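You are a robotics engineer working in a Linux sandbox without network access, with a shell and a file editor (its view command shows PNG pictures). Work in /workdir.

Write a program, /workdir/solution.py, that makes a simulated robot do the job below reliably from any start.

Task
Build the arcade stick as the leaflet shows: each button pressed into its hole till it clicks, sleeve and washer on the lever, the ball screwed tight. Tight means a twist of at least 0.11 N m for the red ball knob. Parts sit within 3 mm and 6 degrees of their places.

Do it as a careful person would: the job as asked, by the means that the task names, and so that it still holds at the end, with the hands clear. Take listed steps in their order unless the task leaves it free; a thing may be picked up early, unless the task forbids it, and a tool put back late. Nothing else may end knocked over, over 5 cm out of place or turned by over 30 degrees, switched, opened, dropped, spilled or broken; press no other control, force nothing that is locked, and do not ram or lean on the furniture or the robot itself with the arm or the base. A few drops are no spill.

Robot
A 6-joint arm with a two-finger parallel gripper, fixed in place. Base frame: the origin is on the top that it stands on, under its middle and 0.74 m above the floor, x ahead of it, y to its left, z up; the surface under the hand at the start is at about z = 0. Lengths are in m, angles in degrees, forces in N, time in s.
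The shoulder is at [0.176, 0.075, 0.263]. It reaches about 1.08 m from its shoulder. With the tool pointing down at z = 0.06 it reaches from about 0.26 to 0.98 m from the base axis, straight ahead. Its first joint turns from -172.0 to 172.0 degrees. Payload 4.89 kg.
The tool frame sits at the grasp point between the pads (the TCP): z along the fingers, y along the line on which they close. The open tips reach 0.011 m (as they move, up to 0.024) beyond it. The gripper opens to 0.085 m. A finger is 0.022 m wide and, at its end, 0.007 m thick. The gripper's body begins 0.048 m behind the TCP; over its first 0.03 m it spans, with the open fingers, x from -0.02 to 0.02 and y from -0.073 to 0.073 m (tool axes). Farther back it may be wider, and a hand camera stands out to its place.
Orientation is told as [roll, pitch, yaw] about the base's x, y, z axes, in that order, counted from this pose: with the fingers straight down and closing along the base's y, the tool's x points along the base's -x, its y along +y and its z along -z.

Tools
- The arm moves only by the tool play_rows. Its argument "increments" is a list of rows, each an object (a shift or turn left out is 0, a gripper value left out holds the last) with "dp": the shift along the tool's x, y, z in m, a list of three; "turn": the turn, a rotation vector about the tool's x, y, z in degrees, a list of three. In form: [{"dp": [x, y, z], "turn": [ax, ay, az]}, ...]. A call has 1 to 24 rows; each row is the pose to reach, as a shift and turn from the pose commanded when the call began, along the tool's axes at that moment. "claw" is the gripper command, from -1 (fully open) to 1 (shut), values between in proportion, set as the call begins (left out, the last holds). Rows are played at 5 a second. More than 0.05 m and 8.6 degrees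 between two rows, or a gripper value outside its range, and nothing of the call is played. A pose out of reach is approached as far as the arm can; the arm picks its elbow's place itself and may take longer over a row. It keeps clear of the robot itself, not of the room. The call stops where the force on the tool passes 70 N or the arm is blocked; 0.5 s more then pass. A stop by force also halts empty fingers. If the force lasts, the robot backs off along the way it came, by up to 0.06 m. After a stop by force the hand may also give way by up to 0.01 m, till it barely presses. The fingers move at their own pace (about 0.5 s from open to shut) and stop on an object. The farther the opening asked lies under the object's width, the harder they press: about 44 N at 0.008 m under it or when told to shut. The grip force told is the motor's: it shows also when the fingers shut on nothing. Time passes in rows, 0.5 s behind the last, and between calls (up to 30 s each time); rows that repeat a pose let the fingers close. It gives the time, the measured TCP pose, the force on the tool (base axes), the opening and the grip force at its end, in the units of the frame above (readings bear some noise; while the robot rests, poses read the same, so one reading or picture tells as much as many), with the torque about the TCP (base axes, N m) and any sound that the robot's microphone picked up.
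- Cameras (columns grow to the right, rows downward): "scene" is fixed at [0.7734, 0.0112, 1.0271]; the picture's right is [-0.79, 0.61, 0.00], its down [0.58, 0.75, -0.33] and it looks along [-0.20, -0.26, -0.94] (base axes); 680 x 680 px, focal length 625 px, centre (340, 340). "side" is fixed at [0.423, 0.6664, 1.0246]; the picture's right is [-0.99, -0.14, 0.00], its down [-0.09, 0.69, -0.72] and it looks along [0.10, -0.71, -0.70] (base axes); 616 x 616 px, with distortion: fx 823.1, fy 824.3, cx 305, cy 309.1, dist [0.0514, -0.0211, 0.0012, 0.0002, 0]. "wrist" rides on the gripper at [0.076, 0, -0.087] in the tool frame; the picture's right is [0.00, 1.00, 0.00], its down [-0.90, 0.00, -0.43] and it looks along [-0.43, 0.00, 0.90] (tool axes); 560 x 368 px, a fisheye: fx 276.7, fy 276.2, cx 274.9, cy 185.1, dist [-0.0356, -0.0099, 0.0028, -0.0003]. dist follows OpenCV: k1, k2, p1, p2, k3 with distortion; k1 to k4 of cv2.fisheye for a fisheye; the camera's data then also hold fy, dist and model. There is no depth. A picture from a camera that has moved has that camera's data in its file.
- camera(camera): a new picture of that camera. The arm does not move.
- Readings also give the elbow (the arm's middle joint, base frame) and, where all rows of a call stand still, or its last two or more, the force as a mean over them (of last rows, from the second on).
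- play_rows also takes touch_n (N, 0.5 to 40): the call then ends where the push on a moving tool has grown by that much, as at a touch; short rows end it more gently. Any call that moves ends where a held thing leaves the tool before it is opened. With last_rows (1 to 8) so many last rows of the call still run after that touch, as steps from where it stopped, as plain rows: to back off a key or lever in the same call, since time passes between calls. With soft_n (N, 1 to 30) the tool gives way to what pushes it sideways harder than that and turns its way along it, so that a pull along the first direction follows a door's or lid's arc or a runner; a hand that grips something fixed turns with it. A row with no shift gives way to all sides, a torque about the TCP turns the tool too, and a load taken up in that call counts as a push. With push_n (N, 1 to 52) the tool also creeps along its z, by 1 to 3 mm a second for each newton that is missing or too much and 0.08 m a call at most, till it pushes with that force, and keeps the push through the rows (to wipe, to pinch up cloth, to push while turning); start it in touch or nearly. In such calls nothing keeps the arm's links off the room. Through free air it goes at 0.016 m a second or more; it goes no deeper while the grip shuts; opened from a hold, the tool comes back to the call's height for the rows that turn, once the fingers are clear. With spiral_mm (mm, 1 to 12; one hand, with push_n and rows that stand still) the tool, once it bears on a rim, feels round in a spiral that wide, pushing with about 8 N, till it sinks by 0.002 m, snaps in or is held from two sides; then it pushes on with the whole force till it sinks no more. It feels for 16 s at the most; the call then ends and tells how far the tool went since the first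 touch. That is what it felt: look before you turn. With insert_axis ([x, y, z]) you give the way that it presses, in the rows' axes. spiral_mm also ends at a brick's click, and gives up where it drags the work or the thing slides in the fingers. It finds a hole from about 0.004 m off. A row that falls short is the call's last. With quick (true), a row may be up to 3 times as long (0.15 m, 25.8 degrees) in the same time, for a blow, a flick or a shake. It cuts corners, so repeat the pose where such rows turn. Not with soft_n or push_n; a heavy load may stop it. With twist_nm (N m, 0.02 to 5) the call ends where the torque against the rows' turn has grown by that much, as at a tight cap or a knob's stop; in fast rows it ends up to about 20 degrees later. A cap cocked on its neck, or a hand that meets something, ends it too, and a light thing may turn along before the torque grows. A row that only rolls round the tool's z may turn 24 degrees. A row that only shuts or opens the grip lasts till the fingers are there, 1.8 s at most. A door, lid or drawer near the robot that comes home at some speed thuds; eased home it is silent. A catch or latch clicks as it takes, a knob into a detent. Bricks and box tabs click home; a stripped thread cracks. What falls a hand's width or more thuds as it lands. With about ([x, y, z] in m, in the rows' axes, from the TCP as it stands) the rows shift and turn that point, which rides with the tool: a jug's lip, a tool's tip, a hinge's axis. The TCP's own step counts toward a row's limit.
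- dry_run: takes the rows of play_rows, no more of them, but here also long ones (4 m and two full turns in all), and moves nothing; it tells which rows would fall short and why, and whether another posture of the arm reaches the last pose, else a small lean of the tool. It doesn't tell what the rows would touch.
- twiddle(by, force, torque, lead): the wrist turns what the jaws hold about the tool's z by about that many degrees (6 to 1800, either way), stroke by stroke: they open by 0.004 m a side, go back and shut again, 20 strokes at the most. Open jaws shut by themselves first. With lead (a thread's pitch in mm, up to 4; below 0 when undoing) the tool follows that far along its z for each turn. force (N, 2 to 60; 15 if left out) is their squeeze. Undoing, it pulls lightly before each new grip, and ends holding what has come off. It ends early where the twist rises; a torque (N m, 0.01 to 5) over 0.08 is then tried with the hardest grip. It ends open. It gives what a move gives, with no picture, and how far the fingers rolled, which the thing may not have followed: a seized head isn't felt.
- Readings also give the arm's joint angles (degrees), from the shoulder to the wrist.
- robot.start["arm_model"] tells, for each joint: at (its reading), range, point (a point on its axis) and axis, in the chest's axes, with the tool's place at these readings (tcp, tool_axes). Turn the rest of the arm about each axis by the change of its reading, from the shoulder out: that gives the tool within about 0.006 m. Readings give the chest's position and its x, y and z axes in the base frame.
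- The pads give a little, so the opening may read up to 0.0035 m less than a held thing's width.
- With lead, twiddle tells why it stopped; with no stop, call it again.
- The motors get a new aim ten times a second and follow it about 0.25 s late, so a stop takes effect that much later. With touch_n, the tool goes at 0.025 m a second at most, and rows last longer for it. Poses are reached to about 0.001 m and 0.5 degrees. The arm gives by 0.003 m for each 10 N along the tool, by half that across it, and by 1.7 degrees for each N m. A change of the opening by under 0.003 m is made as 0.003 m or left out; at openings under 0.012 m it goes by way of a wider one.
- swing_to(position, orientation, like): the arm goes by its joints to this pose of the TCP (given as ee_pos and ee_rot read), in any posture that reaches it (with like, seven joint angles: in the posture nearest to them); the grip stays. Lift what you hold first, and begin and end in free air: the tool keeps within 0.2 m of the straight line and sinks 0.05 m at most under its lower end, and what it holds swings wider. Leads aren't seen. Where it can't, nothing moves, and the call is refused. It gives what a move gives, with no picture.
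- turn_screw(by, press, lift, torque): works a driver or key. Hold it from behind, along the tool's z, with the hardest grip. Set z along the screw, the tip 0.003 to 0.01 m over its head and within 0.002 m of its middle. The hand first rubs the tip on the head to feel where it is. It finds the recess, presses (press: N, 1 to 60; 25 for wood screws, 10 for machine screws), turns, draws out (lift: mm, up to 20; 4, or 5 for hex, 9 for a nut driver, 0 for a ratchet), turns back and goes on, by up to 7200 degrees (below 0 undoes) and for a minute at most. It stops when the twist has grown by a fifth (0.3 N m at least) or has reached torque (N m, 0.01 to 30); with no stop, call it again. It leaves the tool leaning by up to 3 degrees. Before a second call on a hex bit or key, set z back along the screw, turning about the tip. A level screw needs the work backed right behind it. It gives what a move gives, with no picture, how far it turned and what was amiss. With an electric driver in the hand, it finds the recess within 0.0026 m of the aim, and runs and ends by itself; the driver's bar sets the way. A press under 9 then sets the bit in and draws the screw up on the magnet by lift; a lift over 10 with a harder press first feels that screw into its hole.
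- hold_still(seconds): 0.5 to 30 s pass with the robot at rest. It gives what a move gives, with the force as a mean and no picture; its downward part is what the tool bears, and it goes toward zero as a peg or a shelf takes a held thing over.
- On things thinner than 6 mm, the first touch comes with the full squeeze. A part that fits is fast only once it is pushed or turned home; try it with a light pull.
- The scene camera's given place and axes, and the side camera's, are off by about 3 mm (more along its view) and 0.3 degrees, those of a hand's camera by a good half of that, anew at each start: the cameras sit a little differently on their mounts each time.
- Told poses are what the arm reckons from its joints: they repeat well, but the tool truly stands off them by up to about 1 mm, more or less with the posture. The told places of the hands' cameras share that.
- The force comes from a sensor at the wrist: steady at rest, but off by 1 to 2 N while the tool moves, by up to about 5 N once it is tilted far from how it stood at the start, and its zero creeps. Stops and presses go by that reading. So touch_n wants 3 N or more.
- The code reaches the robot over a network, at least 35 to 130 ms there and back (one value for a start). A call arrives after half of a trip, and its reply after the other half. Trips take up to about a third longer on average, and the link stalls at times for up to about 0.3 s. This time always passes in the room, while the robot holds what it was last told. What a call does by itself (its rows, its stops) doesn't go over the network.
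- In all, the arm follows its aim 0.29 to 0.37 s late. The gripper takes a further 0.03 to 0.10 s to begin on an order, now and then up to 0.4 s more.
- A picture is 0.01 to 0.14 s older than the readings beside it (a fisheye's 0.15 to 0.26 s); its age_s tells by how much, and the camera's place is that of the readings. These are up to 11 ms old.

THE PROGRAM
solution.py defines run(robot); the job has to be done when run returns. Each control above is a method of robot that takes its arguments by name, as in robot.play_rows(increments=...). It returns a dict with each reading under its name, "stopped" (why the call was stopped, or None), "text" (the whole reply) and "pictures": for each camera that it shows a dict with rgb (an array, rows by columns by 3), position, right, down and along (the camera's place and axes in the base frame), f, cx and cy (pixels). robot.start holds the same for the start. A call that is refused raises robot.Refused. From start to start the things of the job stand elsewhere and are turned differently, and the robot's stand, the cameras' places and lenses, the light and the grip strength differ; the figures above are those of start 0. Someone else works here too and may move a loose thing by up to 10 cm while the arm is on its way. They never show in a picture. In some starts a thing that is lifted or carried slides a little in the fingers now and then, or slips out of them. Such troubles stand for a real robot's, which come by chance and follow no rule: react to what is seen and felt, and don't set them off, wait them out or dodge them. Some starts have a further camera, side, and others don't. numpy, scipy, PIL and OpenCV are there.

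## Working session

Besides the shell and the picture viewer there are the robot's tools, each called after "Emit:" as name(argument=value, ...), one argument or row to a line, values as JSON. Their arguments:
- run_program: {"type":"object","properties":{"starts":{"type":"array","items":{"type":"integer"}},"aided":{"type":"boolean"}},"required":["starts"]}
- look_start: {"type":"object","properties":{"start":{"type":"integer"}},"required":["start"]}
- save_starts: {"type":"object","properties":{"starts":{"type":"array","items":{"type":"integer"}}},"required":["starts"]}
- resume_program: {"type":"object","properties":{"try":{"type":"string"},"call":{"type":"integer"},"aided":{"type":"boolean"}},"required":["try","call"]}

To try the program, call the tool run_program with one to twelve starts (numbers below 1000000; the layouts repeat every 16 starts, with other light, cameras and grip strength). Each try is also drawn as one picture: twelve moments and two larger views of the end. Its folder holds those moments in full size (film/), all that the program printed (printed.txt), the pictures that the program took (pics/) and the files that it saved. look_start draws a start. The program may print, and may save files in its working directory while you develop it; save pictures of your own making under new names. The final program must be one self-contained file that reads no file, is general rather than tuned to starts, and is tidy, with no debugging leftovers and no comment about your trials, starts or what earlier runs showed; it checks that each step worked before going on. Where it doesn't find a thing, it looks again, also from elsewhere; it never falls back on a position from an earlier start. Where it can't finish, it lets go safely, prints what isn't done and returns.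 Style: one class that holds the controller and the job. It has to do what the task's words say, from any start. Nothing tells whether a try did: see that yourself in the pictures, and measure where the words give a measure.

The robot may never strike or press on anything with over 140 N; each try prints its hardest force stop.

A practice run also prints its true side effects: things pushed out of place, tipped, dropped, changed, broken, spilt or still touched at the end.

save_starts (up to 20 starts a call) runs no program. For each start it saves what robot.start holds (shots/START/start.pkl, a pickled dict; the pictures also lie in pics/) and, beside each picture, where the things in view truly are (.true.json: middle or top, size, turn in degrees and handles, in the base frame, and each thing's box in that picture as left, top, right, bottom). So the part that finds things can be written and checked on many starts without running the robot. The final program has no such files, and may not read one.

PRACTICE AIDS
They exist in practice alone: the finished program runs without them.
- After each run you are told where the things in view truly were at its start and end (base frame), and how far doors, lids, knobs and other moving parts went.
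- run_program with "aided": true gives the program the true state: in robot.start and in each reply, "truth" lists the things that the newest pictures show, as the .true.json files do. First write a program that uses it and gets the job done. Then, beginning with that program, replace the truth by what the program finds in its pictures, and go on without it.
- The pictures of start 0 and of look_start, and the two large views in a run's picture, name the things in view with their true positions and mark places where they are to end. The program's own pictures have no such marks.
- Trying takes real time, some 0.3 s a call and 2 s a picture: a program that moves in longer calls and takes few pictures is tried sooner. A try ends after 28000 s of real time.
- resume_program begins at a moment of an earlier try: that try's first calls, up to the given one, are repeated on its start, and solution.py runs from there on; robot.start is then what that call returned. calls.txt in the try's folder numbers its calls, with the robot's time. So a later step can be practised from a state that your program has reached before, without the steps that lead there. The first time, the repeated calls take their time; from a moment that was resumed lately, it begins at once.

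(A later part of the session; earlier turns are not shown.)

```bash
cd /workdir && cat src/a_head.py src/d_see.py
```

```text
"""Builds the arcade stick of the leaflet: ten buttons, then sleeve, washer and ball.

Lengths are in metres and angles in degrees. A pose is a position and a matrix whose
columns are its axes, both in the robot's base frame.
"""
import itertools
from contextlib import suppress
from types import SimpleNamespace as Record

import cv2
import numpy as np
from scipy import ndimage
from scipy.optimize import least_squares
from scipy.spatial.transform import Rotation

MM = 0.001
X, Y, UP = np.eye(3)
DOWN = np.diag([-1.0, 1.0, -1.0])

# The kit. Places are told from the middle of the panel, with y towards the leaflet.
LEAFLET_PLAN = [
    ("white", 50, 70), ("orange", 90, 70),
    ("red", -8, 10), ("blue", 32, 24), ("yellow", 72, 24), ("green", 112, 18),
    ("yellow", -13, -31), ("green", 27, -17), ("red", 67, -17), ("blue", 107, -23),
]
HOLES = np.array([[x, y, 0] for _, x, y in LEAFLET_PLAN]) * MM
HOLE_RADII = np.array([12.5] * 2 + [15.5] * 8) * MM
LEVER = np.array([-88, -5, 0]) * MM
STEPS = [(name, hole) for (name, _, _), hole in zip(LEAFLET_PLAN, HOLES)]
STEPS += [(name, LEVER) for name in ("sleeve", "washer", "ball")]
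THREAD_PITCH, THREAD_TURNS = 1 * MM, 6
TIGHT = 0.2  # N m, well over the 0.11 that the task asks for
HARDEST_PRESS = 56  # N
LEVER_HEIGHT, RING_RADIUS = 33 * MM, 30 * MM
LABEL = np.array([[-136, -85.5], [-46, -85.5], [-58, -68.3], [-136, -68.3]]) * MM
BOARD_TOP, PANEL_TOP = 9 * MM, 64 * MM
CASE_HALF = np.array([145, 95, 27.5]) * MM
BOARD_HALF = np.array([320, 155, 4.5]) * MM
SHEET_HALF = np.array([210, 150, 2]) * MM
SHEET_LEAN = 61.0
SHEET_DRAWINGS = np.array([[[-160, 105], [-85, 92], [-100, 42], [-177, 60]],
                           [[-41, -59], [57, -75], [45, -135], [-55, -112]],
                           [[77, -66], [189, -66], [189, -135], [77, -135]]]) * MM
BOARD_BEHIND, SHEET_BEHIND = 50 * MM, 306 * MM
PEG_SEAT = 17 * MM
# Told from the board's middle: its pegs, and the walls beside and behind the table.
PEGS = np.array([[-200, 35, 0], [-200, 100, 0], [262, 35, 0]]) * MM
PEG_RADII = np.array([9, 4.5, 4.5]) * MM
WALLS = [-0.665 * X, 0.4 * Y]


def make_shape(pieces, hold, depth, tilts, entry, seat):
    """A turned part, from convex pieces of (height, radius) in mm about its middle.

    The pads take it at the height `hold`, that is `depth` behind their tips. `tilts` are the
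    angles off upright at which it stands, lies and, less often, rests in other ways. Its
    middle is `entry` over the panel where it begins to fit, and `seat` once it is home.
    """
    pieces = [np.array(piece) * MM for piece in pieces]
    half, radius = np.vstack(pieces).max(axis=0)
    return Record(pieces=pieces, half=half, radius=radius, hold=hold * MM, depth=depth * MM,
                  tilts=tilts, entry=entry * MM, seat=seat * MM)


def button_shape(rim):
    return make_shape([[(-16, rim - 3.7), (-14.5, rim - 2.2), (6, rim - 2.2)],
                       [(6, rim), (10, rim), (11, rim - 1)],
                       [(11, rim - 4.1), (13.5, rim - 4.1), (15.3, rim - 6.7), (16, 2)]],
                      8, 7, (0, 83, 25, 55, 108, 130, 153, 180), 16, -6)


BUTTON, SMALL_BUTTON = button_shape(16.8), button_shape(13.8)
SLEEVE = make_shape([[(-11.5, 7), (11.5, 7)]], 8.5, 10.5, (0, 90, 55), 44.5, 11.5)
WASHER = make_shape([[(-1.2, 19), (1.2, 19)]], 0, 5, (0, 14, 28, 45), 24.2, 1.2)
BALL = make_shape([[(17.5 * np.cos(a), 17.5 * np.sin(a)) for a in np.radians(np.linspace(0, 153, 14))]],
                  0, 11, (0,), 48.6, 39.8)
SHAPES = {"red": BUTTON, "blue": BUTTON, "yellow": BUTTON, "green": BUTTON, "orange": SMALL_BUTTON,
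          "white": SMALL_BUTTON, "sleeve": SLEEVE, "washer": WASHER, "ball": BALL}
KIN = {**{name: name for name in SHAPES}, "ball": "red", "sleeve": "white"}  # alike from afar
CELL = 2.5 * MM
SURVEYS = [[(-0.25, 0.07), (-0.25, -0.2), (0.25, -0.2), (0.25, 0.07), (0, 0.1)],
           [(-0.33, 0.22), (-0.46, -0.05), (-0.3, -0.34), (0, -0.28), (0.3, -0.34), (0.46, -0.05),
            (0.33, 0.22), (0.12, 0.06), (-0.12, 0.06)]]
BORES = {"sleeve": 4.8 * MM, "washer": 8.2 * MM}
# Middle hue, half width of the hues and least saturation.
HUES = {"red": (357, 14, 0.42), "ball": (357, 14, 0.42), "orange": (27, 11, 0.56),
        "yellow": (57, 12, 0.5), "green": (145, 17, 0.42), "blue": (228, 11, 0.52)}
COLOUR_AXES = np.array([[0.33, 0.33, 0.33], [1.8, -1.8, 0], [1, 1, -2]], np.float32).T

# The arm, its stand and its hand.
SHOULDER = np.array([0.06, 0.0, 0.263])
UPPER_ARM, FOREARM, WRIST_SIDE, WRIST_NECK, HAND = 0.425, 0.392, 0.134, 0.1, 0.2421
JOINT_LOW = np.array([-169, -70, 8, -60, 22, -174])
JOINT_HIGH = np.array([169, 110, 162, 210, 158, 174])
STAND_MIDDLE, STAND_HALF = np.array([0.012, -0.045, 0.085]), np.array([0.15, 0.178, 0.017])
POLE = np.array([-0.085, -0.168, 0.6])
LENS = np.array([0.076, 0.0, -0.087])
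FULL_GAP = 0.085
# Where the pads may take a part: how far behind their tips, and how far beside their middle.
PINCHES = np.array([(11, 0), (7.5, 3), (5, 3), (3, 7), (3, 8.5), (3, -4), (3, -8), (1.5, 0)]) * MM
BERTHS = (0.022, 0.008)  # kept from all things on the way: as a rule, and at the least


def turn(axis, angle):
    """The rotation by an angle about an axis; a stack of them for many angles."""
    return Rotation.from_rotvec(np.multiply.outer(np.radians(angle), axis)).as_matrix()


def unit(vectors):
    return vectors / (np.linalg.norm(vectors, axis=-1, keepdims=True) + 1e-12)


def angle_between(a, b):
    return np.degrees(np.arccos(np.clip(np.sum(unit(a) * unit(b), axis=-1), -1, 1)))


def bearing(vector):
    return np.degrees(np.arctan2(vector[1], vector[0]))


def frame_along(axis):
    """The frame that the shortest turn gives whose z is the axis."""
    hinge = np.cross(UP, axis)
    return turn(unit(hinge) if np.linalg.norm(hinge) > 1e-9 else X, angle_between(UP, axis))


def circle(radius, count):
    angles = np.arange(count) * 2 * np.pi / count
    return radius * np.stack([np.cos(angles), np.sin(angles), 0 * angles], axis=1)


def corners(low, high):
    return np.array(list(itertools.product(*zip(low, high))))


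# ---------------------------------------------------------------- the arm's geometry

def solve_arm(position, axes, spare=5):
    """Joint angles for tool poses, elbow up; NaN where a joint has less than `spare` left."""
    wrist = position - HAND * axes[..., 2] - SHOULDER
    with np.errstate(invalid="ignore", divide="ignore"):
        heading = (np.arctan2(wrist[..., 1], wrist[..., 0])
                   - np.arcsin(WRIST_SIDE / np.hypot(wrist[..., 0], wrist[..., 1])))
        ahead = np.stack([np.cos(heading), np.sin(heading), 0 * heading], axis=-1)
        side = np.cross(UP, ahead)
        neck = unit(np.cross(axes[..., 2], side))
        end = wrist - WRIST_NECK * neck
        out, rise = np.sum(end * ahead, axis=-1), end[..., 2]
        elbow = np.arccos((out ** 2 + rise ** 2 - UPPER_ARM ** 2 - FOREARM ** 2)
                          / (2 * UPPER_ARM * FOREARM))
        lift = np.arctan2(out, rise) - np.arctan2(FOREARM * np.sin(elbow),
                                                  UPPER_ARM + FOREARM * np.cos(elbow))
        pitch = lift + elbow - np.arctan2(-neck[..., 2], np.sum(neck * ahead, axis=-1))
        swing = np.arccos(np.sum(axes[..., 2] * side, axis=-1))
        roll = np.arctan2(np.sum(axes[..., 1] * neck, axis=-1), -np.sum(axes[..., 0] * neck, axis=-1))
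    joints = np.degrees(np.stack([heading, lift, elbow, pitch, swing, roll], axis=-1))
    allowed = (joints >= JOINT_LOW + spare) & (joints <= JOINT_HIGH - spare)
    return np.where(allowed.all(axis=-1, keepdims=True), joints, np.nan)


def arm_chain(joints):
    """The tool's poses for rows of joint angles, and the centres of balls that cover the links.

    Six balls are on the upper arm, then seven on the forearm and the rest on the wrist.
    """
    heading, lift, elbow, pitch, swing, roll = np.radians(joints).T[..., None]
    ahead = np.cos(heading) * X + np.sin(heading) * Y
    side = np.cross(UP, ahead)
    knee = SHOULDER + UPPER_ARM * (np.sin(lift) * ahead + np.cos(lift) * UP)
    end = knee + FOREARM * (np.sin(lift + elbow) * ahead + np.cos(lift + elbow) * UP)
    neck = np.cos(lift + elbow - pitch) * ahead - np.sin(lift + elbow - pitch) * UP
    z = np.cos(swing) * side + np.sin(swing) * np.cross(side, neck)
    x = -np.cos(roll) * neck - np.sin(roll) * np.cross(z, neck)
    wrist = end + WRIST_SIDE * side + WRIST_NECK * neck
    links = list(np.linspace(SHOULDER, knee, 6) + WRIST_SIDE * side)
    links += [end + share * (knee - end) for share in np.linspace(0.12, 0.9, 7)]
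    links += [end + offset * side for offset in (-0.012, 0.04, 0.09)]
    links += [wrist - offset * neck for offset in (0.12, 0.06)] + [wrist - 0.02 * z, wrist + 0.03 * z]
    return wrist + HAND * z, np.stack([x, np.cross(z, x), z], axis=-1), np.stack(links, axis=1)


def tip_reach(gap):
    """How far the fingertips stand beyond the grasp point at an opening."""
    return np.interp(gap, [0, 0.014, 0.034, 0.05, 0.07, 0.085],
                     [0.024, 0.0242, 0.0232, 0.021, 0.0163, 0.011])


def hand_balls(gap):
    """Balls (x, y, z, radius in tool axes) that cover the gripper and its camera."""
    tip, pad = tip_reach(gap), gap / 2
    finger = [(x, pad + y, tip - back, 0.0015) for x in (-0.01, -0.005, 0, 0.005, 0.01)
              for y in (0.001, 0.006) for back in (0.001, 0.007, 0.013)]
    finger += [(x, pad + radius, tip - back, radius + 0.001) for x in (-0.007, 0.007)
               for back, radius in ((0.02, 0.004), (0.027, 0.006), (0.035, 0.007))]
    knuckle, root = np.array([pad + 0.02, tip - 0.052]), np.array([0.052 + 0.1 * gap, -0.075])
    finger += [(x, *(knuckle + share * (root - knuckle)), 0.014)
               for x in (-0.007, 0.007) for share in (0, 0.33, 0.67, 1)]
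    finger += [(x, pad + 0.007, tip - 0.046, 0.009) for x in (-0.012, 0.012)]
    finger += [(0, pad / 2 + 0.012, -0.05, 0.022), (0, 0.04, -0.088, 0.025)]
    body = [(0, 0, z, 0.044) for z in (-0.105, -0.135, -0.17)]
    body += [(0.081, y, -0.102, 0.027) for y in (-0.01, 0.01)] + [(0.055, 0, -0.125, 0.028)]
    body += [(-0.046, 0, z, 0.028) for z in (-0.098, -0.124)]
    return np.vstack([finger, np.array(finger) * [1, -1, 1, 1], body])


def solid_distance(solid, points):
    """Signed distance to a box (three half sizes) or a cylinder (radius and half length)."""
    local = np.abs((points - solid.centre) @ solid.axes)
    if len(solid.half) == 2:
        local = np.stack([np.hypot(local[..., 0], local[..., 1]), local[..., 2]], axis=-1)
    beyond = local - solid.half
    return np.linalg.norm(np.maximum(beyond, 0), axis=-1) + np.minimum(beyond.max(axis=-1), 0)


def make_solid(centre, axes, *half):
    return Record(centre=np.asarray(centre, float), axes=axes, half=np.array(half))


def make_part(name, centre, axis=UP, score=0.0, doubtful=False):
    return Record(name=name, shape=SHAPES[name], centre=np.asarray(centre, float), axis=axis,
                  score=score, doubtful=doubtful)


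def is_upright(part):
    return angle_between(part.axis, UP) < 10


def apart(part, other):
    return np.linalg.norm((part.centre - other.centre)[:2])


def part_solid(part):
    return make_solid(part.centre, frame_along(part.axis), part.shape.radius, part.shape.half)


def rest_height(shape, axis):
    """How high a part's middle is above the surface on which it rests with this axis."""
    heights, radii = np.vstack(shape.pieces).T
    return np.max(radii * np.hypot(axis[0], axis[1]) - heights * axis[2])



    # ------------------------------------------------------------ seeing

    def boxes(self):
        return [solid for solid in self.fixtures()[1:] if len(solid.half) == 3]

    def view(self, camera="wrist"):
        """A new picture, in which the robot itself counts as not seen."""
        picture = self.robot.camera(camera=camera)["pictures"][camera]
        links = arm_chain(self.joints[None])[2][0]
        middles = [SHOULDER, SHOULDER / 2, *links[:13 if camera == "wrist" else None]]
        bodies = [corners(middle - 0.055, middle + 0.055) for middle in middles]
        if camera == "wrist":
            view, hand = make_view(picture, self.lens_error), hand_bodies(self.gap)
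        else:
            view, hand = make_view(picture), [corners([-0.06, -0.075, -0.2], [0.1, 0.075, 0.02])]
            view.origin += self.scene_error
        view.boxes = self.boxes()
        return hidden(view, bodies + [self.position + body @ self.axes.T for body in hand])

    def take_stock(self, views, middle, half):
        """Brings the list of loose parts up to date within a rectangle, where the views show it."""
        ranges = [np.arange(-size - 12 * CELL, size + 12 * CELL, CELL) for size in half]
        cells = middle + np.stack(np.meshgrid(*ranges, [0]), axis=-1)[:, :, 0] @ self.board.axes.T
        cells[..., 2] = self.floor(cells)
        points, on_panel, looks = cells + 13 * MM * UP, cells[..., 2] == PANEL_TOP, []
        for view in views:
            view = hidden(view, [np.vstack(piece_points(part)[-2:]) for part in self.mounted()])
            view.boxes = self.boxes()
            pixels, sights = project(view, points), unit(view.origin - points)
            clear = sample(view.clear, pixels) * in_sight(view, points - 3 * MM * sights / sights[..., 2:])
            sharpness = view.focal[0] * MM / np.linalg.norm(view.origin - points, axis=-1)
            looks.append((view, pixels, ndimage.minimum_filter(clear, 3) * (sharpness * sights[..., 2]) ** 2))
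        coverage = sum(weight for _, _, weight in looks)
        seen = np.pad(ndimage.uniform_filter((coverage > 0.1).astype(float), 7)[12:-12, 12:-12] > 0.6, 12)
        seen &= solid_distance(self.boxes()[-1], cells) > 5 * MM
        seen &= np.linalg.norm(cells - self.on_case(LEVER), axis=-1) > 12 * MM
        self.loose = [part for part in self.loose if not
                      seen.flat[np.argmin(np.linalg.norm(cells[..., :2] - part.centre[:2], axis=-1))]]
        for name, shape in SHAPES.items():
            missing = len(self.missing(name))
            if not missing or KIN[name] != name:
                continue
            zones = [(False, ~on_panel), (True, on_panel)] if name == "white" else [(False, 1)]
            colours = sum(weight * zone * sample(colour_map(view, name, panel), pixels)
                          for view, pixels, weight in looks for panel, zone in zones)
            scores = blob_scores(colours / np.maximum(coverage, 0.05), shape)
            peaks = seen & (scores > 0.2) & (scores == ndimage.maximum_filter(scores, 15))
            doubtful = on_panel & (scores < (0.45 if name in HUES else 2))
            found = [make_part(name, cell + shape.half * UP, UP, score, doubt)
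                     for cell, score, doubt in zip(cells[peaks], scores[peaks], doubtful[peaks])]
            found = [part for part in found if all(apart(part, other) > 0.024 for other in self.loose)]
            self.loose += sorted(found, key=lambda part: -part.score)[:missing + 2]

    def recognise(self, views, name, near):
        """The pose in which a part fits the views best near a place; the usual poses come first."""
        shape, colours, fits = SHAPES[name], colour_map(views[0], name, self.floor(near) == PANEL_TOP), []
        floors = set(self.floor(near + circle(8 * MM, 6))) | ({PEG_SEAT} if shape is WASHER else set())
        sunk_or_propped = {PANEL_TOP + step * MM for step in (-21, -15, -10, -5, 6) if PANEL_TOP in floors}
        usual = set(itertools.product(floors, shape.tilts[:2]))
        rare = set(itertools.product(floors | sunk_or_propped, shape.tilts)) - usual
        freedoms = np.diag([3 * MM, 3 * MM, MM] + [0.05 * (shape is not BALL)] * 3)
        for poses in (usual, rare):
            for floor, tilt in poses:
                axes = turn(UP, np.arange(0, 360, 15 if tilt % 180 else 360)) @ turn(X, tilt) @ UP
                centre = [*near[:2], floor + rest_height(shape, axes[0])]
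                guesses = [slide_match(views[0], make_part(name, centre, axis), colours) for axis in axes]
                for guess in sorted(guesses, key=lambda part: -part.score)[:4 if poses is usual else 2]:
                    fit = fit_part(views, guess, freedoms, (4, 3, 2))
                    afloat = abs(fit.centre[2] - centre[2]) / MM
                    if not tilt and shape is not BALL and afloat < 2.5 and is_upright(fit):
                        fit = make_part(name, [*fit.centre[:2], centre[2]], UP, fit.score)
                    oddness = 0.08 if poses is rare else 0.1 * np.clip(afloat - 2, 0, 1) * (tilt > 0)
                    fits.append((fit.score - 0.04 * (tilt > 0) - oddness, fit))
            merit, best = max(fits, key=lambda pair: pair[0])
            if merit > 0.66:
                break
        return best

    def find_surroundings(self, views):
        """Finds the board and the leaflet near the case; gives how clearly the leaflet showed."""
        middle, axes = self.case.centre * [1, 1, 0], self.case.axes
        board = make_solid(middle + axes @ [0, BOARD_BEHIND, BOARD_HALF[2]], axes, *BOARD_HALF)
        sheet = make_solid(middle + axes @ [0, SHEET_BEHIND, 0.132], axes @ turn(X, SHEET_LEAN), *SHEET_HALF)
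        self.board, _ = search_flat(views, board, [rectangle(BOARD_HALF, 3 * MM)], greenness, 0.12, 17)
        self.sheet, score = search_flat(views, sheet, SHEET_DRAWINGS, paleness, 0.12, 17)
        if score < 0.45:
            self.sheet = sheet
        return score

    def find_work(self):
        """Finds the case and what is round it, and calibrates both cameras on the case."""
        polygons = case_polygons(range(len(HOLES)))
        for aside in (35, -35, 0):
            scene = self.view("scene")
            sight = scene.axes[:, 2]
            middle = scene.origin + sight * (PANEL_TOP - CASE_HALF[2] - scene.origin[2]) / sight[2]
            rough, score = search_flat([scene], make_solid(middle, np.eye(3), *CASE_HALF), polygons,
                                       paleness, 0.3, 180)
            self.case = rough
            if score + 0.3 * self.find_surroundings([scene]) > 0.92:
                break
            self.case = None
            self.rise(0.42)
            swing = turn(UP, bearing(middle - SHOULDER) + aside - bearing(self.position - SHOULDER))
            self.travel(SHOULDER + swing @ (self.position - SHOULDER), swing @ self.axes)
        else:
            raise RuntimeError("the case is not in sight")
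        self.walls = [make_solid(self.board.centre + self.board.axes @ (wall + 3 * unit(wall)),
                                 self.board.axes, 3, 3, 3) for wall in WALLS]
        views, sights = [], []
        for _ in range(3):
            sights.append(self.face(self.on_case(0 * X), 0.22, 62, sights))
            views.append(self.view())
        case, score = search_flat(views, rough, polygons, paleness, 0.12, 33)
        if score < 0.6:
            raise RuntimeError("the case is not where it seemed to be")
        self.case, _, error = fit_case(views, case, range(len(HOLES)))
        self.lens_error += error
        if apart(self.case, rough) < 0.025:
            self.scene_error += self.case.centre - rough.centre
            scene.origin += self.case.centre - rough.centre
        self.survey(SURVEYS[0], [scene] + [corrected(view, error) for view in views])

    def survey(self, places, views=()):
        """Looks over the table with the fixed camera, and with the hand's from above some places."""
        views = list(views) or [self.view("scene")]
        for x, y in places:
            try:
                self.face(self.board.centre + self.board.axes @ [x, y, 0.01], 0.3, 85)
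                views.append(self.view())
            except RuntimeError as trouble:
                print(f"One look is left out: {trouble}.")
        if places:
            views.append(self.view("scene"))
            self.find_surroundings(views)
        self.take_stock(views, self.board.centre - 0.05 * self.board.axes[:, 1], (0.62, 0.4))

    def track_case(self, view, place):
        """Measures the case anew in a view of a place on it."""
        holes = range(self.done, len(HOLES))
        parts = [np.vstack(piece_points(part)[-2:]) for part in self.mounted()]
        view = hidden(view, parts + (piece_points(self.held()) if self.load else []))
        fits = [fit_case([view], self.case, holes, place)]
        if fits[0][1] < 0.8:
            moved, _ = search_flat([view, self.view("scene")], self.case, case_polygons(holes), paleness, 0.12, 41)
            fits.append(fit_case([view], moved, holes, place))
        case, score, _ = max(fits, key=lambda fit: fit[1])
        if score < 0.55:
            raise RuntimeError("the case is not in sight")
        self.case = case

    def track_load(self, view):
        """Measures how the load sits between the fingers; says whether it can be mounted like that."""
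        part, shifts = self.held(), np.c_[self.axes.T, np.zeros((3, 3))] * MM
        if not self.gripping:
            raise RuntimeError("it has slipped out of the fingers")

        def slide(other):
            return np.linalg.norm(other.centre - part.centre)

        fit = fit_part([view], part, 0.15 * shifts[:2])
        if fit.score < 0.6:
            starts = np.array(list(itertools.product(range(-9, 10, 3), (0,), (-2, 1, 4)))) @ shifts
            slid = max((fit_part([view], displaced(part, start), shifts * [[1], [0.15], [1]], (5, 4, 3, 2))
                        for start in starts), key=lambda other: other.score - 25 * slide(other))
            across = np.linalg.norm(np.cross(slid.centre - part.centre, unit(part.centre - view.origin)))
            if slid.score > (1.25 if across > 1.5 * MM else 2.3) * fit.score + 0.06:
                fit = slid
        self.hold(fit)
        return fit.score > 0.1 and (slide(fit) < 2 * MM or part.shape is WASHER)

    def inspect(self, guess):
        """Looks closely at a sighting from two sides; gives the part that is there, if any."""
        sights = [self.face(guess.centre, 0.19)]
        views = [self.view()]
        self.loose = [part for part in self.loose if part is not guess]
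        self.take_stock(views, guess.centre, (0.12, 0.12))
        near = [part for part in self.loose if part.name == KIN[guess.name] and apart(part, guess) < 0.024]
        if not near and guess.name in HUES:
            return None
        guess = min(near or [guess], key=lambda part: apart(part, guess))
        sights.append(self.face(guess.centre, 0.17, 52, sights))
        views.append(self.view())
        self.loose = [part for part in self.loose if part is not guess]
        part = max((self.recognise(views, name, guess.centre) for name in set(self.missing(guess.name))),
                   key=lambda fit: fit.score)
        if part.score < (0.35 if near and guess.score > 0.55 else 0.45):
            return None
        part.sights, part.views = sights, views
        self.loose.append(part)
        return part

    def find_flat(self, ball):
        """Looks round the ball for its flat, where the thread is; says whether it is sure."""
        for _ in range(5):
            ball.sights.append(self.face(ball.centre, 0.16, 18, ball.sights))
            ball.views.append(self.view())
            fit = fit_part(ball.views, ball, np.eye(6)[:3] * 2 * MM)
            if fit.score < 0.55:
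                raise RuntimeError("it has moved")
            ball.centre = fit.centre
            axis, clearness = ball_axis(ball.views, ball)
            raised = (ball.centre[2] - self.floor(ball.centre) - rest_height(BALL, UP)) / MM
            tilted = clearness + 10 * np.clip(raised - 1, -1, 0.6)
            if len(ball.views) >= 4 and not -3 < tilted < 18:
                break
        ball.axis = axis if tilted > 7 else UP
        return not 0 < tilted < 7

    def locate(self, name):
        """Finds a loose part; looks again, and from elsewhere, if it is not where it was seen."""
        def promise(guess):
            in_the_way = -0.3 if guess.doubtful else 0.3 * (guess.centre[2] > PANEL_TOP)
            return guess.score - apart(guess, self.case) + in_the_way - (guess.name not in (name, KIN[name]))

        for places in (None, [], *SURVEYS):
            if places is not None:
                self.survey(places)
            tried = []
            for _ in range(5):
                guesses = [part for part in self.loose if KIN[part.name] == KIN[name]
                           and all(apart(part, other) > 0.015 for other in tried)]
                if not guesses:
                    break
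                tried.append(max(guesses, key=promise))
                try:
                    part = self.inspect(tried[-1])
                except RuntimeError as trouble:
                    print(f"One look is left out: {trouble}.")
                    continue
                if part and part.name == name:
                    return part
        raise RuntimeError("it is nowhere in sight")

    def sight_in_place(self, name, place):
        """Looks for a part at its place; gives it and its height over its seat, or None twice."""
        shape, sights, views = SHAPES[name], [], []
        for _ in range(2):
            sights.append(self.face(self.on_case(place, shape.seat + 0.01), 0.17, 52, sights))
            views.append(self.view())
        with suppress(RuntimeError):  # a part that lies askew may cover the case's marks
            self.track_case(views[-1], place)
        seat = self.on_case(place, shape.seat)
        fit = max((fit_part(views, make_part(name, seat + height * UP), np.eye(6)[:3] * 2 * MM, (4, 3, 2))
                   for height in np.arange(0, shape.entry - shape.seat, 2.8 * MM)), key=lambda part: part.score)
        offset, colour = fit.centre - seat, np.mean([colour_share(view, fit) for view in views])
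        print("      in place", fit.score, colour, offset)
        centred = np.linalg.norm(offset[:2]) < 3 * MM + 0.15 * offset[2]
        if centred and colour > 0.3 and fit.score > (0.28 if shape is SLEEVE else 0.4):
            return fit, offset[2]
        return None, None
```

```bash
cd /workdir && cat src/c_motion.py; cat dev/scen_slip.py
```

```text
class ArcadeBuilder:
    """The controller and the job. A RuntimeError ends one attempt at a step, not the job."""

    def __init__(self, robot):
        self.robot = robot
        self.sounds = ""
        self.read(robot.start)
        self.aim, self.aim_axes = self.position, self.axes
        self.case = self.board = self.sheet = None
        self.done = 0  # steps of the leaflet
        self.walls, self.loose = [], []
        self.load = None  # the held part, in tool axes
        self.failed_grasps = []
        self.lens_error, self.scene_error = np.zeros(6), np.zeros(3)

    # ------------------------------------------------------------ what is in the way

    def on_case(self, place, height=0.0):
        """The base-frame point at a height over a place on the panel."""
        return self.case.centre + self.case.axes @ place + (CASE_HALF[2] + height) * UP

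    def mounted(self):
        return [make_part(name, self.on_case(place, SHAPES[name].seat)) for name, place in STEPS[:self.done]]

    def missing(self, like):
        """The names of the parts not yet mounted that look like a given one."""
        return [name for name, _ in STEPS[self.done:] if KIN[name] == KIN[like]]

    def held(self):
        return make_part(self.load.name, self.position + self.axes @ self.load.centre, self.axes @ self.load.axis)

    def hold(self, part):
        self.load = make_part(part.name, (part.centre - self.position) @ self.axes, part.axis @ self.axes)

    def fixtures(self):
        """The table, the robot's stand and the large things of the job."""
        solids = [make_solid(-UP, np.eye(3), 3, 3, 1), make_solid(STAND_MIDDLE, np.eye(3), *STAND_HALF),
                  make_solid(POLE, np.eye(3), 0.04, 0.5),
                  make_solid(SHOULDER * [1, 1, 0], np.eye(3), 0.085, 0.34)]
        if self.case:
            level = self.sheet.axes @ turn(X, -SHEET_LEAN)
            foot = make_solid(self.sheet.centre * [1, 1, 0] + level[:, 1] * 0.03, level, 0.213, 0.095, 3 * MM)
            solids += [self.case, self.board, self.sheet, foot,
                       make_solid(self.on_case(LEVER), np.eye(3), 3 * MM, LEVER_HEIGHT)]
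            solids += [make_solid(self.board.centre + self.board.axes @ peg, np.eye(3), radius, 17 * MM)
                       for peg, radius in zip(PEGS, PEG_RADII)]
        return solids

    def obstacles(self, but=None):
        solids = self.fixtures() + self.walls
        solids += [part_solid(part) for part in self.loose if part is not but and not part.doubtful]
        for part in self.mounted():
            solids += [make_solid(part.centre, np.eye(3), *np.abs(piece).max(axis=0)[::-1])
                       for piece in part.shape.pieces[-2:]]
        return solids

    def floor(self, points):
        """The height of the surface under points: the table, the board or the panel."""
        heights = np.zeros(np.shape(points)[:-1])
        for solid, top in ((self.board, BOARD_TOP), (self.case, PANEL_TOP)):
            local = np.abs((points - solid.centre) @ solid.axes)
            heights = np.where(np.all(local[..., :2] < solid.half[:2], axis=-1), top, heights)
        return heights

    @staticmethod
    def clearances(joints, gap, solids, load=None):
        """For each row of joint angles, how far arm, hand and load stay from each solid.

        The last column tells how far the hand stays from the arm itself.
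        """
        balls = hand_balls(gap)
        if load:
            balls = np.vstack([balls, [*load.centre, np.hypot(load.shape.radius, load.shape.half)]])
        position, axes, links = arm_chain(joints)
        hand = position[:, None] + balls[:, :3] @ axes.transpose(0, 2, 1)
        points = np.concatenate([hand, links[:, 3:]], axis=1)
        radii = np.r_[balls[:, 3], [0.053] * (links.shape[1] - 3)]
        columns = [(solid_distance(solid, points) - radii).min(axis=1) for solid in solids]
        large = balls[:, 3] > 0.012
        spans = np.linalg.norm(hand[:, None, large] - links[:, :14, None], axis=-1)
        columns.append(((spans - balls[large, 3]).min(axis=2) - ([0.075] * 6 + [0.045] * 8)).min(axis=1))
        return np.stack(columns, axis=1)

    def pose_costs(self, positions, axes, gap, solids, room):
        """A cost for each tool pose: infinite if out of reach or with less room, else low if roomy."""
        joints = solve_arm(positions, axes)
        costs = np.full(len(joints), np.inf)
        valid = np.isfinite(joints[:, 0])
        if valid.any():
            spare = self.clearances(joints[valid], gap, solids) - room
            crowding = 30 * np.exp(-np.maximum(spare, 0) / (3 * MM)).sum(axis=1)
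            effort = np.abs(joints[valid] - self.joints) @ [0.01, 0.01, 0.01, 0.01, 0.01, 0.012]
            costs[valid] = np.where(spare.min(axis=1) > 0, crowding + effort, np.inf)
        return costs

    # ------------------------------------------------------------ moving

    def read(self, reply):
        self.position = np.array(reply["ee_pos"], float)
        self.axes = Rotation.from_euler("xyz", reply["ee_rot"], degrees=True).as_matrix() @ DOWN
        self.joints = np.delete(np.array(reply["joint angles"], float), 2)
        self.gap, self.gripping = reply["finger_gap"], reply["grasp_force"] > 1.5
        self.force = np.array(reply.get("mean force", reply["wrist_force"]), float)
        self.moment = np.array(reply["moment"], float)
        self.sounds += str(reply.get("heard", ""))
        return reply

    def rest(self, seconds=0.5):
        self.read(self.robot.hold_still(seconds=seconds))

    def rows(self, poses):
        return [{"dp": (self.aim_axes.T @ (position - self.aim)).tolist(),
                 "turn": Rotation.from_matrix(self.aim_axes.T @ axes).as_rotvec(degrees=True).tolist()}
                for position, axes in poses]

    def play(self, poses, **options):
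        """Leads the tool through poses; gives the reason if it was stopped on the way."""
        for first in range(0, len(poses), 20):
            batch = poses[first:first + 20]
            stopped = self.read(self.robot.play_rows(increments=self.rows(batch), **options))["stopped"]
            if stopped:
                self.aim, self.aim_axes = self.position, self.axes
                return stopped
            self.aim, self.aim_axes = batch[-1]
        return None

    def line(self, position, axes=None, speed=0.1, **options):
        """Moves the tool along a straight line."""
        twist = Rotation.from_matrix(self.aim_axes.T @ (self.aim_axes if axes is None else axes))
        count = int(max(np.linalg.norm(position - self.aim) * 5 / speed,
                        np.degrees(twist.magnitude()) / 6)) + 1
        return self.play([(self.aim + share * (position - self.aim),
                           self.aim_axes @ Rotation.from_rotvec(share * twist.as_rotvec()).as_matrix())
                          for share in np.arange(1, count + 1) / count], **options)

    def settle(self, position, axes, within=0.35 * MM):
        """Nudges the aim in free air till the measured pose is the wanted one."""
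        for _ in range(4):
            askew = np.degrees(Rotation.from_matrix(self.axes.T @ axes).magnitude())
            if np.linalg.norm((self.position - position) * [1, 1, 0.5]) < within and askew < 0.7:
                break
            self.aim, self.aim_axes = self.position, self.axes
            self.line(position, axes, speed=0.05)

    def set_gap(self, gap):
        self.play([(self.aim, self.aim_axes)], claw=float(np.clip(1 - 2 * gap / FULL_GAP, -1, 1)))

    def roll_to(self, angle, step, sink=0.0, **options):
        """Turns the last joint towards an angle, by `step` a row, sinking by `sink` for each full turn."""
        by = np.clip(angle - self.joints[5], -23 * step, 23 * step)
        count = int(abs(by) / step) + 1
        rows = [{"turn": [0, 0, float(part)], "dp": [0, 0, float(sink * part / 360)]}
                for part in by * np.arange(1, count + 1) / count]
        stopped = self.read(self.robot.play_rows(increments=rows, **options))["stopped"]
        self.aim, self.aim_axes = self.position, self.axes
        return stopped

    @staticmethod
    def raised(joints, height):
        """Joint angles with the tool lifted to a height, and drawn in or out if it has to be."""
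        (position,), (axes,), _ = arm_chain(joints[None])
        outward = unit((position - SHOULDER) * [1, 1, 0])
        for shift in (0, -0.02, 0.02, -0.05, 0.05, -0.1, 0.1, -0.2):
            lifted = solve_arm(position + max(0, height - position[2]) * UP + shift * outward, axes, 0)
            if np.isfinite(lifted[0]):
                return lifted
        return joints

    def rise(self, height):
        (position,), (axes,), _ = arm_chain(self.raised(self.joints, height)[None])
        self.line(position, axes)

    def routes(self, goal):
        """Ways to a posture as lists of postures, the short and low ones first."""
        yield [self.joints, goal]
        for height in (0.11, 0.14, 0.17, 0.21, 0.26, 0.33):
            yield [self.joints, self.raised(self.joints, height), self.raised(goal, height), goal]
        for height, share in itertools.product((0.0, 0.15, 0.25), (0.5, 0, 1)):
            middle = self.joints + share * (goal - self.joints)
            middle[1:5] = 5, 105, 110, 90
            yield [self.joints, self.raised(self.joints, height), middle, self.raised(goal, height), goal]

    def clear_route(self, goal, gap, berth):
        """The first route that keeps its distance from all things, or None."""
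        unseen_parts = make_solid(-UP, np.eye(3), 3, 3, 1 + BOARD_TOP + 2 * BUTTON.half)
        solids = self.obstacles() + [unseen_parts]
        for route in self.routes(goal):
            path = np.vstack([np.linspace(a, b, int(np.abs(b - a).max() / 1.5) + 2)
                              for a, b in zip(route, route[1:])])
            room = self.clearances(path, max(self.gap, gap or 0), solids, self.load)
            places, needed = arm_chain(path)[0], berth
            for end in (0, -1):
                away = np.linalg.norm(places - places[end], axis=1, keepdims=True)
                needed = np.minimum(needed, room[end] - 0.3 * np.abs(room[end]) + 0.15 * away)
            if np.all(room >= needed):
                return route
        return None

    def travel(self, position, axes, gap=None):
        """Takes the tool through free air to a pose, and sets the opening on the way if asked."""
        goal = solve_arm(position, axes, 0)
        routes = (self.clear_route(goal, gap, berth) for berth in BERTHS if np.isfinite(goal[0]))
        route = next(filter(None, routes), None)
        if not route:
            raise RuntimeError("there is no clear way")
        poses = []
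        for a, b in zip(route, route[1:]):
            places, frames, _ = arm_chain(np.linspace(a, b, 200))
            turns = Rotation.from_matrix(frames[:-1].transpose(0, 2, 1) @ frames[1:]).magnitude()
            steps = np.linalg.norm(np.diff(places, axis=0), axis=1)
            progress = np.r_[0, np.cumsum(np.maximum(steps / 0.04, np.degrees(turns) / 7))]
            marks = np.linspace(0, progress[-1], int(progress[-1]) + 2)[1:]
            shares = np.r_[np.interp(marks, progress, np.linspace(0, 1, 200)), 1]
            poses += zip(*arm_chain(a + shares[:, None] * (b - a))[:2])
        self.aim, self.aim_axes = (self.aim + self.position) / 2, self.axes
        stopped = self.play(poses, **({} if gap is None else {"claw": 1 - 2 * gap / FULL_GAP}))
        if stopped or np.linalg.norm(self.position - position) > 6 * MM:
            self.aim, self.aim_axes = self.position, self.axes
            raise RuntimeError(stopped or "the arm fell short")

    def cheapest(self, positions, axes, costs, gap, trouble):
        """The index of the cheapest tool pose to which there is a clear way."""
        for berth, index in itertools.product(BERTHS, np.argsort(costs)[:25]):
            goal = solve_arm(positions[index], axes[index], 0)
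            if np.isfinite(costs[index] + goal[0]) and self.clear_route(goal, gap, berth):
                return index
        raise RuntimeError(trouble)

    def face(self, target, distance, elevation=80, others=(), gap=0.06):
        """Brings the hand camera to look at a point, from a side unlike the directions `others`."""
        leans = [np.eye(3)] + [turn(hinge, tilt) for hinge in circle(1, 8) for tilt in (14, 28, 42)]
        frames = np.array([lean @ yaw @ DOWN for lean in leans for yaw in turn(UP, np.arange(0, 360, 30))])
        axes, squints = np.repeat(frames, 3, axis=0), np.tile([6, 19, 30], len(frames))
        sights = np.einsum("nij,nj->ni", axes, turn(Y, -squints) @ UP)
        positions = target - distance * sights - axes @ LENS
        costs = self.pose_costs(positions, axes, gap, self.obstacles(), 0.014)
        costs += 0.3 * np.abs(90 - angle_between(-sights, UP) - elevation)
        costs += 0.1 * angle_between(axes[..., 2], -UP) + 6 * (squints > 20) * (elevation > 30)
        beams = target - np.linspace(0.02, distance, 16)[:, None, None] * sights
        for solid in self.fixtures()[1:]:
            if solid is not self.board and solid.half.max() > 0.05:
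                costs += 1500 * np.maximum(0, 0.022 - solid_distance(solid, beams).min(axis=0))
        for other in others:
            costs += 0.7 * np.maximum(0, 55 - angle_between(sights, other))
        best = self.cheapest(positions, axes, costs, gap, "there is no place to look from")
        self.travel(positions[best], axes[best], gap)
        return sights[best]

    @staticmethod
    def grasps(part):
        """Ways to take a part: tool position and axes, the part's upper end, its width and a cost.

        It is best taken across, from its top; if it lies, then so that it can be stood up.
        """
        shape, standing = part.shape, is_upright(part)
        slants = np.arange(-48, 49, 6) if standing else np.arange(-175, 183, 7)
        holds = [(abs(slant), DOWN @ turn(Y, slant), shape.hold, 2 * shape.radius) for slant in slants]
        if not standing:
            barrels = [2 * piece[:, 1].max() for piece in shape.pieces[:-2]]
            holds += [(150 + slant / 5, lean, -8 * MM, barrel) for slant, lean, _, _ in holds for barrel in barrels]
            holds += [(180, DOWN @ endwise, 0, 2 * shape.half) for endwise in turn(X, [90, -90])]
        for top in (part.axis, -part.axis) if shape is SLEEVE and not standing else (part.axis,):
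            frames = frame_along(top) @ turn(UP, np.arange(0, 360, 15))
            for frame, (slant, lean, height, width) in itertools.product(frames, holds):
                axes, tip = frame @ lean, tip_reach(width)
                tilt = angle_between(axes[:, 2], -UP)
                for depth, aside in PINCHES if tilt < 56 and abs(axes[2, 1]) < 0.45 else ():
                    depth = min(depth, shape.depth)
                    offset = height * top - axes @ [aside if axes[2, 0] < 0 else -aside, 0, tip - depth]
                    lowest = (offset + tip * axes[:, 2]) @ top - 0.011 * abs(axes[:, 0] @ top)
                    can_stand = slant <= 56 and lowest + rest_height(shape, UP) > 2.5 * MM
                    cost = (max(slant, 0 if standing else 38) + (slant > 3) * (40 if can_stand else 100)
                            + 0.1 * tilt + 60 * abs(axes[2, 1]) + 4000 * (shape.depth - depth) + 500 * abs(aside))
                    yield part.centre + offset, axes, top, width, cost

    def plan_grasp(self, part, slack):
        """The best grasp for which there is room, with the fingers opened wider than the part by `slack`."""
        positions, axes, tops, widths, costs = map(np.array, zip(*self.grasps(part)))
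        sink = max(0, self.floor(part.centre) + 3 * MM - part.centre[2]) if part.shape is WASHER else 0
        positions, solids = positions + sink * UP, self.obstacles(but=part)
        for failed in self.failed_grasps:
            alike = np.abs(np.sum(axes * failed.axes, axis=1)).min(axis=1) > 0.95
            costs += 200 * alike * (np.linalg.norm(positions - failed.position, axis=1) < 4 * MM)
        approach = [(0, 0)] + [(back * MM, slack) for back in (0, 4, 8, 16, 36)]
        for width, (back, spare) in itertools.product(set(widths), approach):
            left = np.isfinite(costs) & (widths == width)
            costs[left] += self.pose_costs(positions[left] - back * axes[left, :, 2], axes[left],
                                           width + spare, solids, 0.7 * MM) / 3
        best = self.cheapest(positions - 0.036 * axes[..., 2], axes, costs, widths.max() + slack,
                             "it cannot be grasped there")
        return Record(part=part, position=positions[best], axes=axes[best], top=tops[best],
                      width=widths[best], gap=widths[best] + slack, sink=sink)

    def plan_release(self, choices, gap, to_screw=False):
        """The best tool pose for the load, out of choices of (its centre, its tilt, a cost)."""
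        level = frame_along(DOWN @ self.load.axis)
        hinge = unit(np.cross(UP, level[:, 2]))
        poses = [(centre - axes @ self.load.centre, axes, cost + 0.2 * angle_between(axes[:, 2], -UP))
                 for centre, tilt, cost in choices
                 for axes in turn(UP, np.arange(0, 360, 15)) @ self.case.axes @ turn(hinge, tilt) @ level.T @ DOWN
                 if angle_between(axes[:, 2], -UP) < 62]
        if not poses:
            raise RuntimeError("it is held the wrong way")
        positions, axes, costs = map(np.array, zip(*poses))
        if to_screw:
            costs += 0.2 * np.nan_to_num(np.abs(solve_arm(positions, axes)[:, 5] + 135))
        tops = axes @ self.load.axis
        lying = angle_between(tops, UP) > 60
        if lying.any():  # there has to be room for the leaning grasp that stands it up
            leaning = turn(UP, bearing(tops[lying].T)) @ turn(Y, 48) @ DOWN
            above = (positions + axes @ self.load.centre)[lying] - 0.045 * leaning[..., 2]
            costs[lying] += np.minimum(self.pose_costs(above, leaning, gap, self.obstacles(), 5 * MM), 150)
        for back, opening in ((0, self.gap), (0, gap), (0.036, gap)):
            left = np.isfinite(costs)
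            costs[left] += 0.5 * self.pose_costs(positions[left] - back * axes[left, :, 2], axes[left],
                                                 opening, self.obstacles(), 1.2 * MM)
        best = self.cheapest(positions + 0.045 * UP, axes, costs, None, "there is no room for the hand")
        return positions[best], axes[best]


# ---- scenario: each part is let fall once somewhere on its way
_travel=ArcadeBuilder.travel; _play=ArcadeBuilder.play; _S=dict(done=set(),cut=False,rng=None)
def travel(s,position,axes,gap=None):
    if _S['rng'] is None: _S['rng']=np.random.default_rng(int(s.robot.start['pictures']['scene']['position'][0]*1e6)%99991)
    _S['cut']=bool(s.load) and s.done not in _S['done'] and np.linalg.norm(position-s.position)>.06
    return _travel(s,position,axes,gap)
def play(s,poses,**k):
    if not _S['cut']: return _play(s,poses,**k)
    _S['cut']=False; _S['done'].add(s.done)
    _play(s,poses[:_S['rng'].integers(1,len(poses))]); g=s.gap
    print('  DROP',s.load.name,((s.held().centre-s.case.centre*[1,1,0])@s.case.axes*1e3).round())
    s.set_gap(g+.012); s.set_gap(g-.006)
    raise RuntimeError('(test)')
ArcadeBuilder.travel=travel; ArcadeBuilder.play=play
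```

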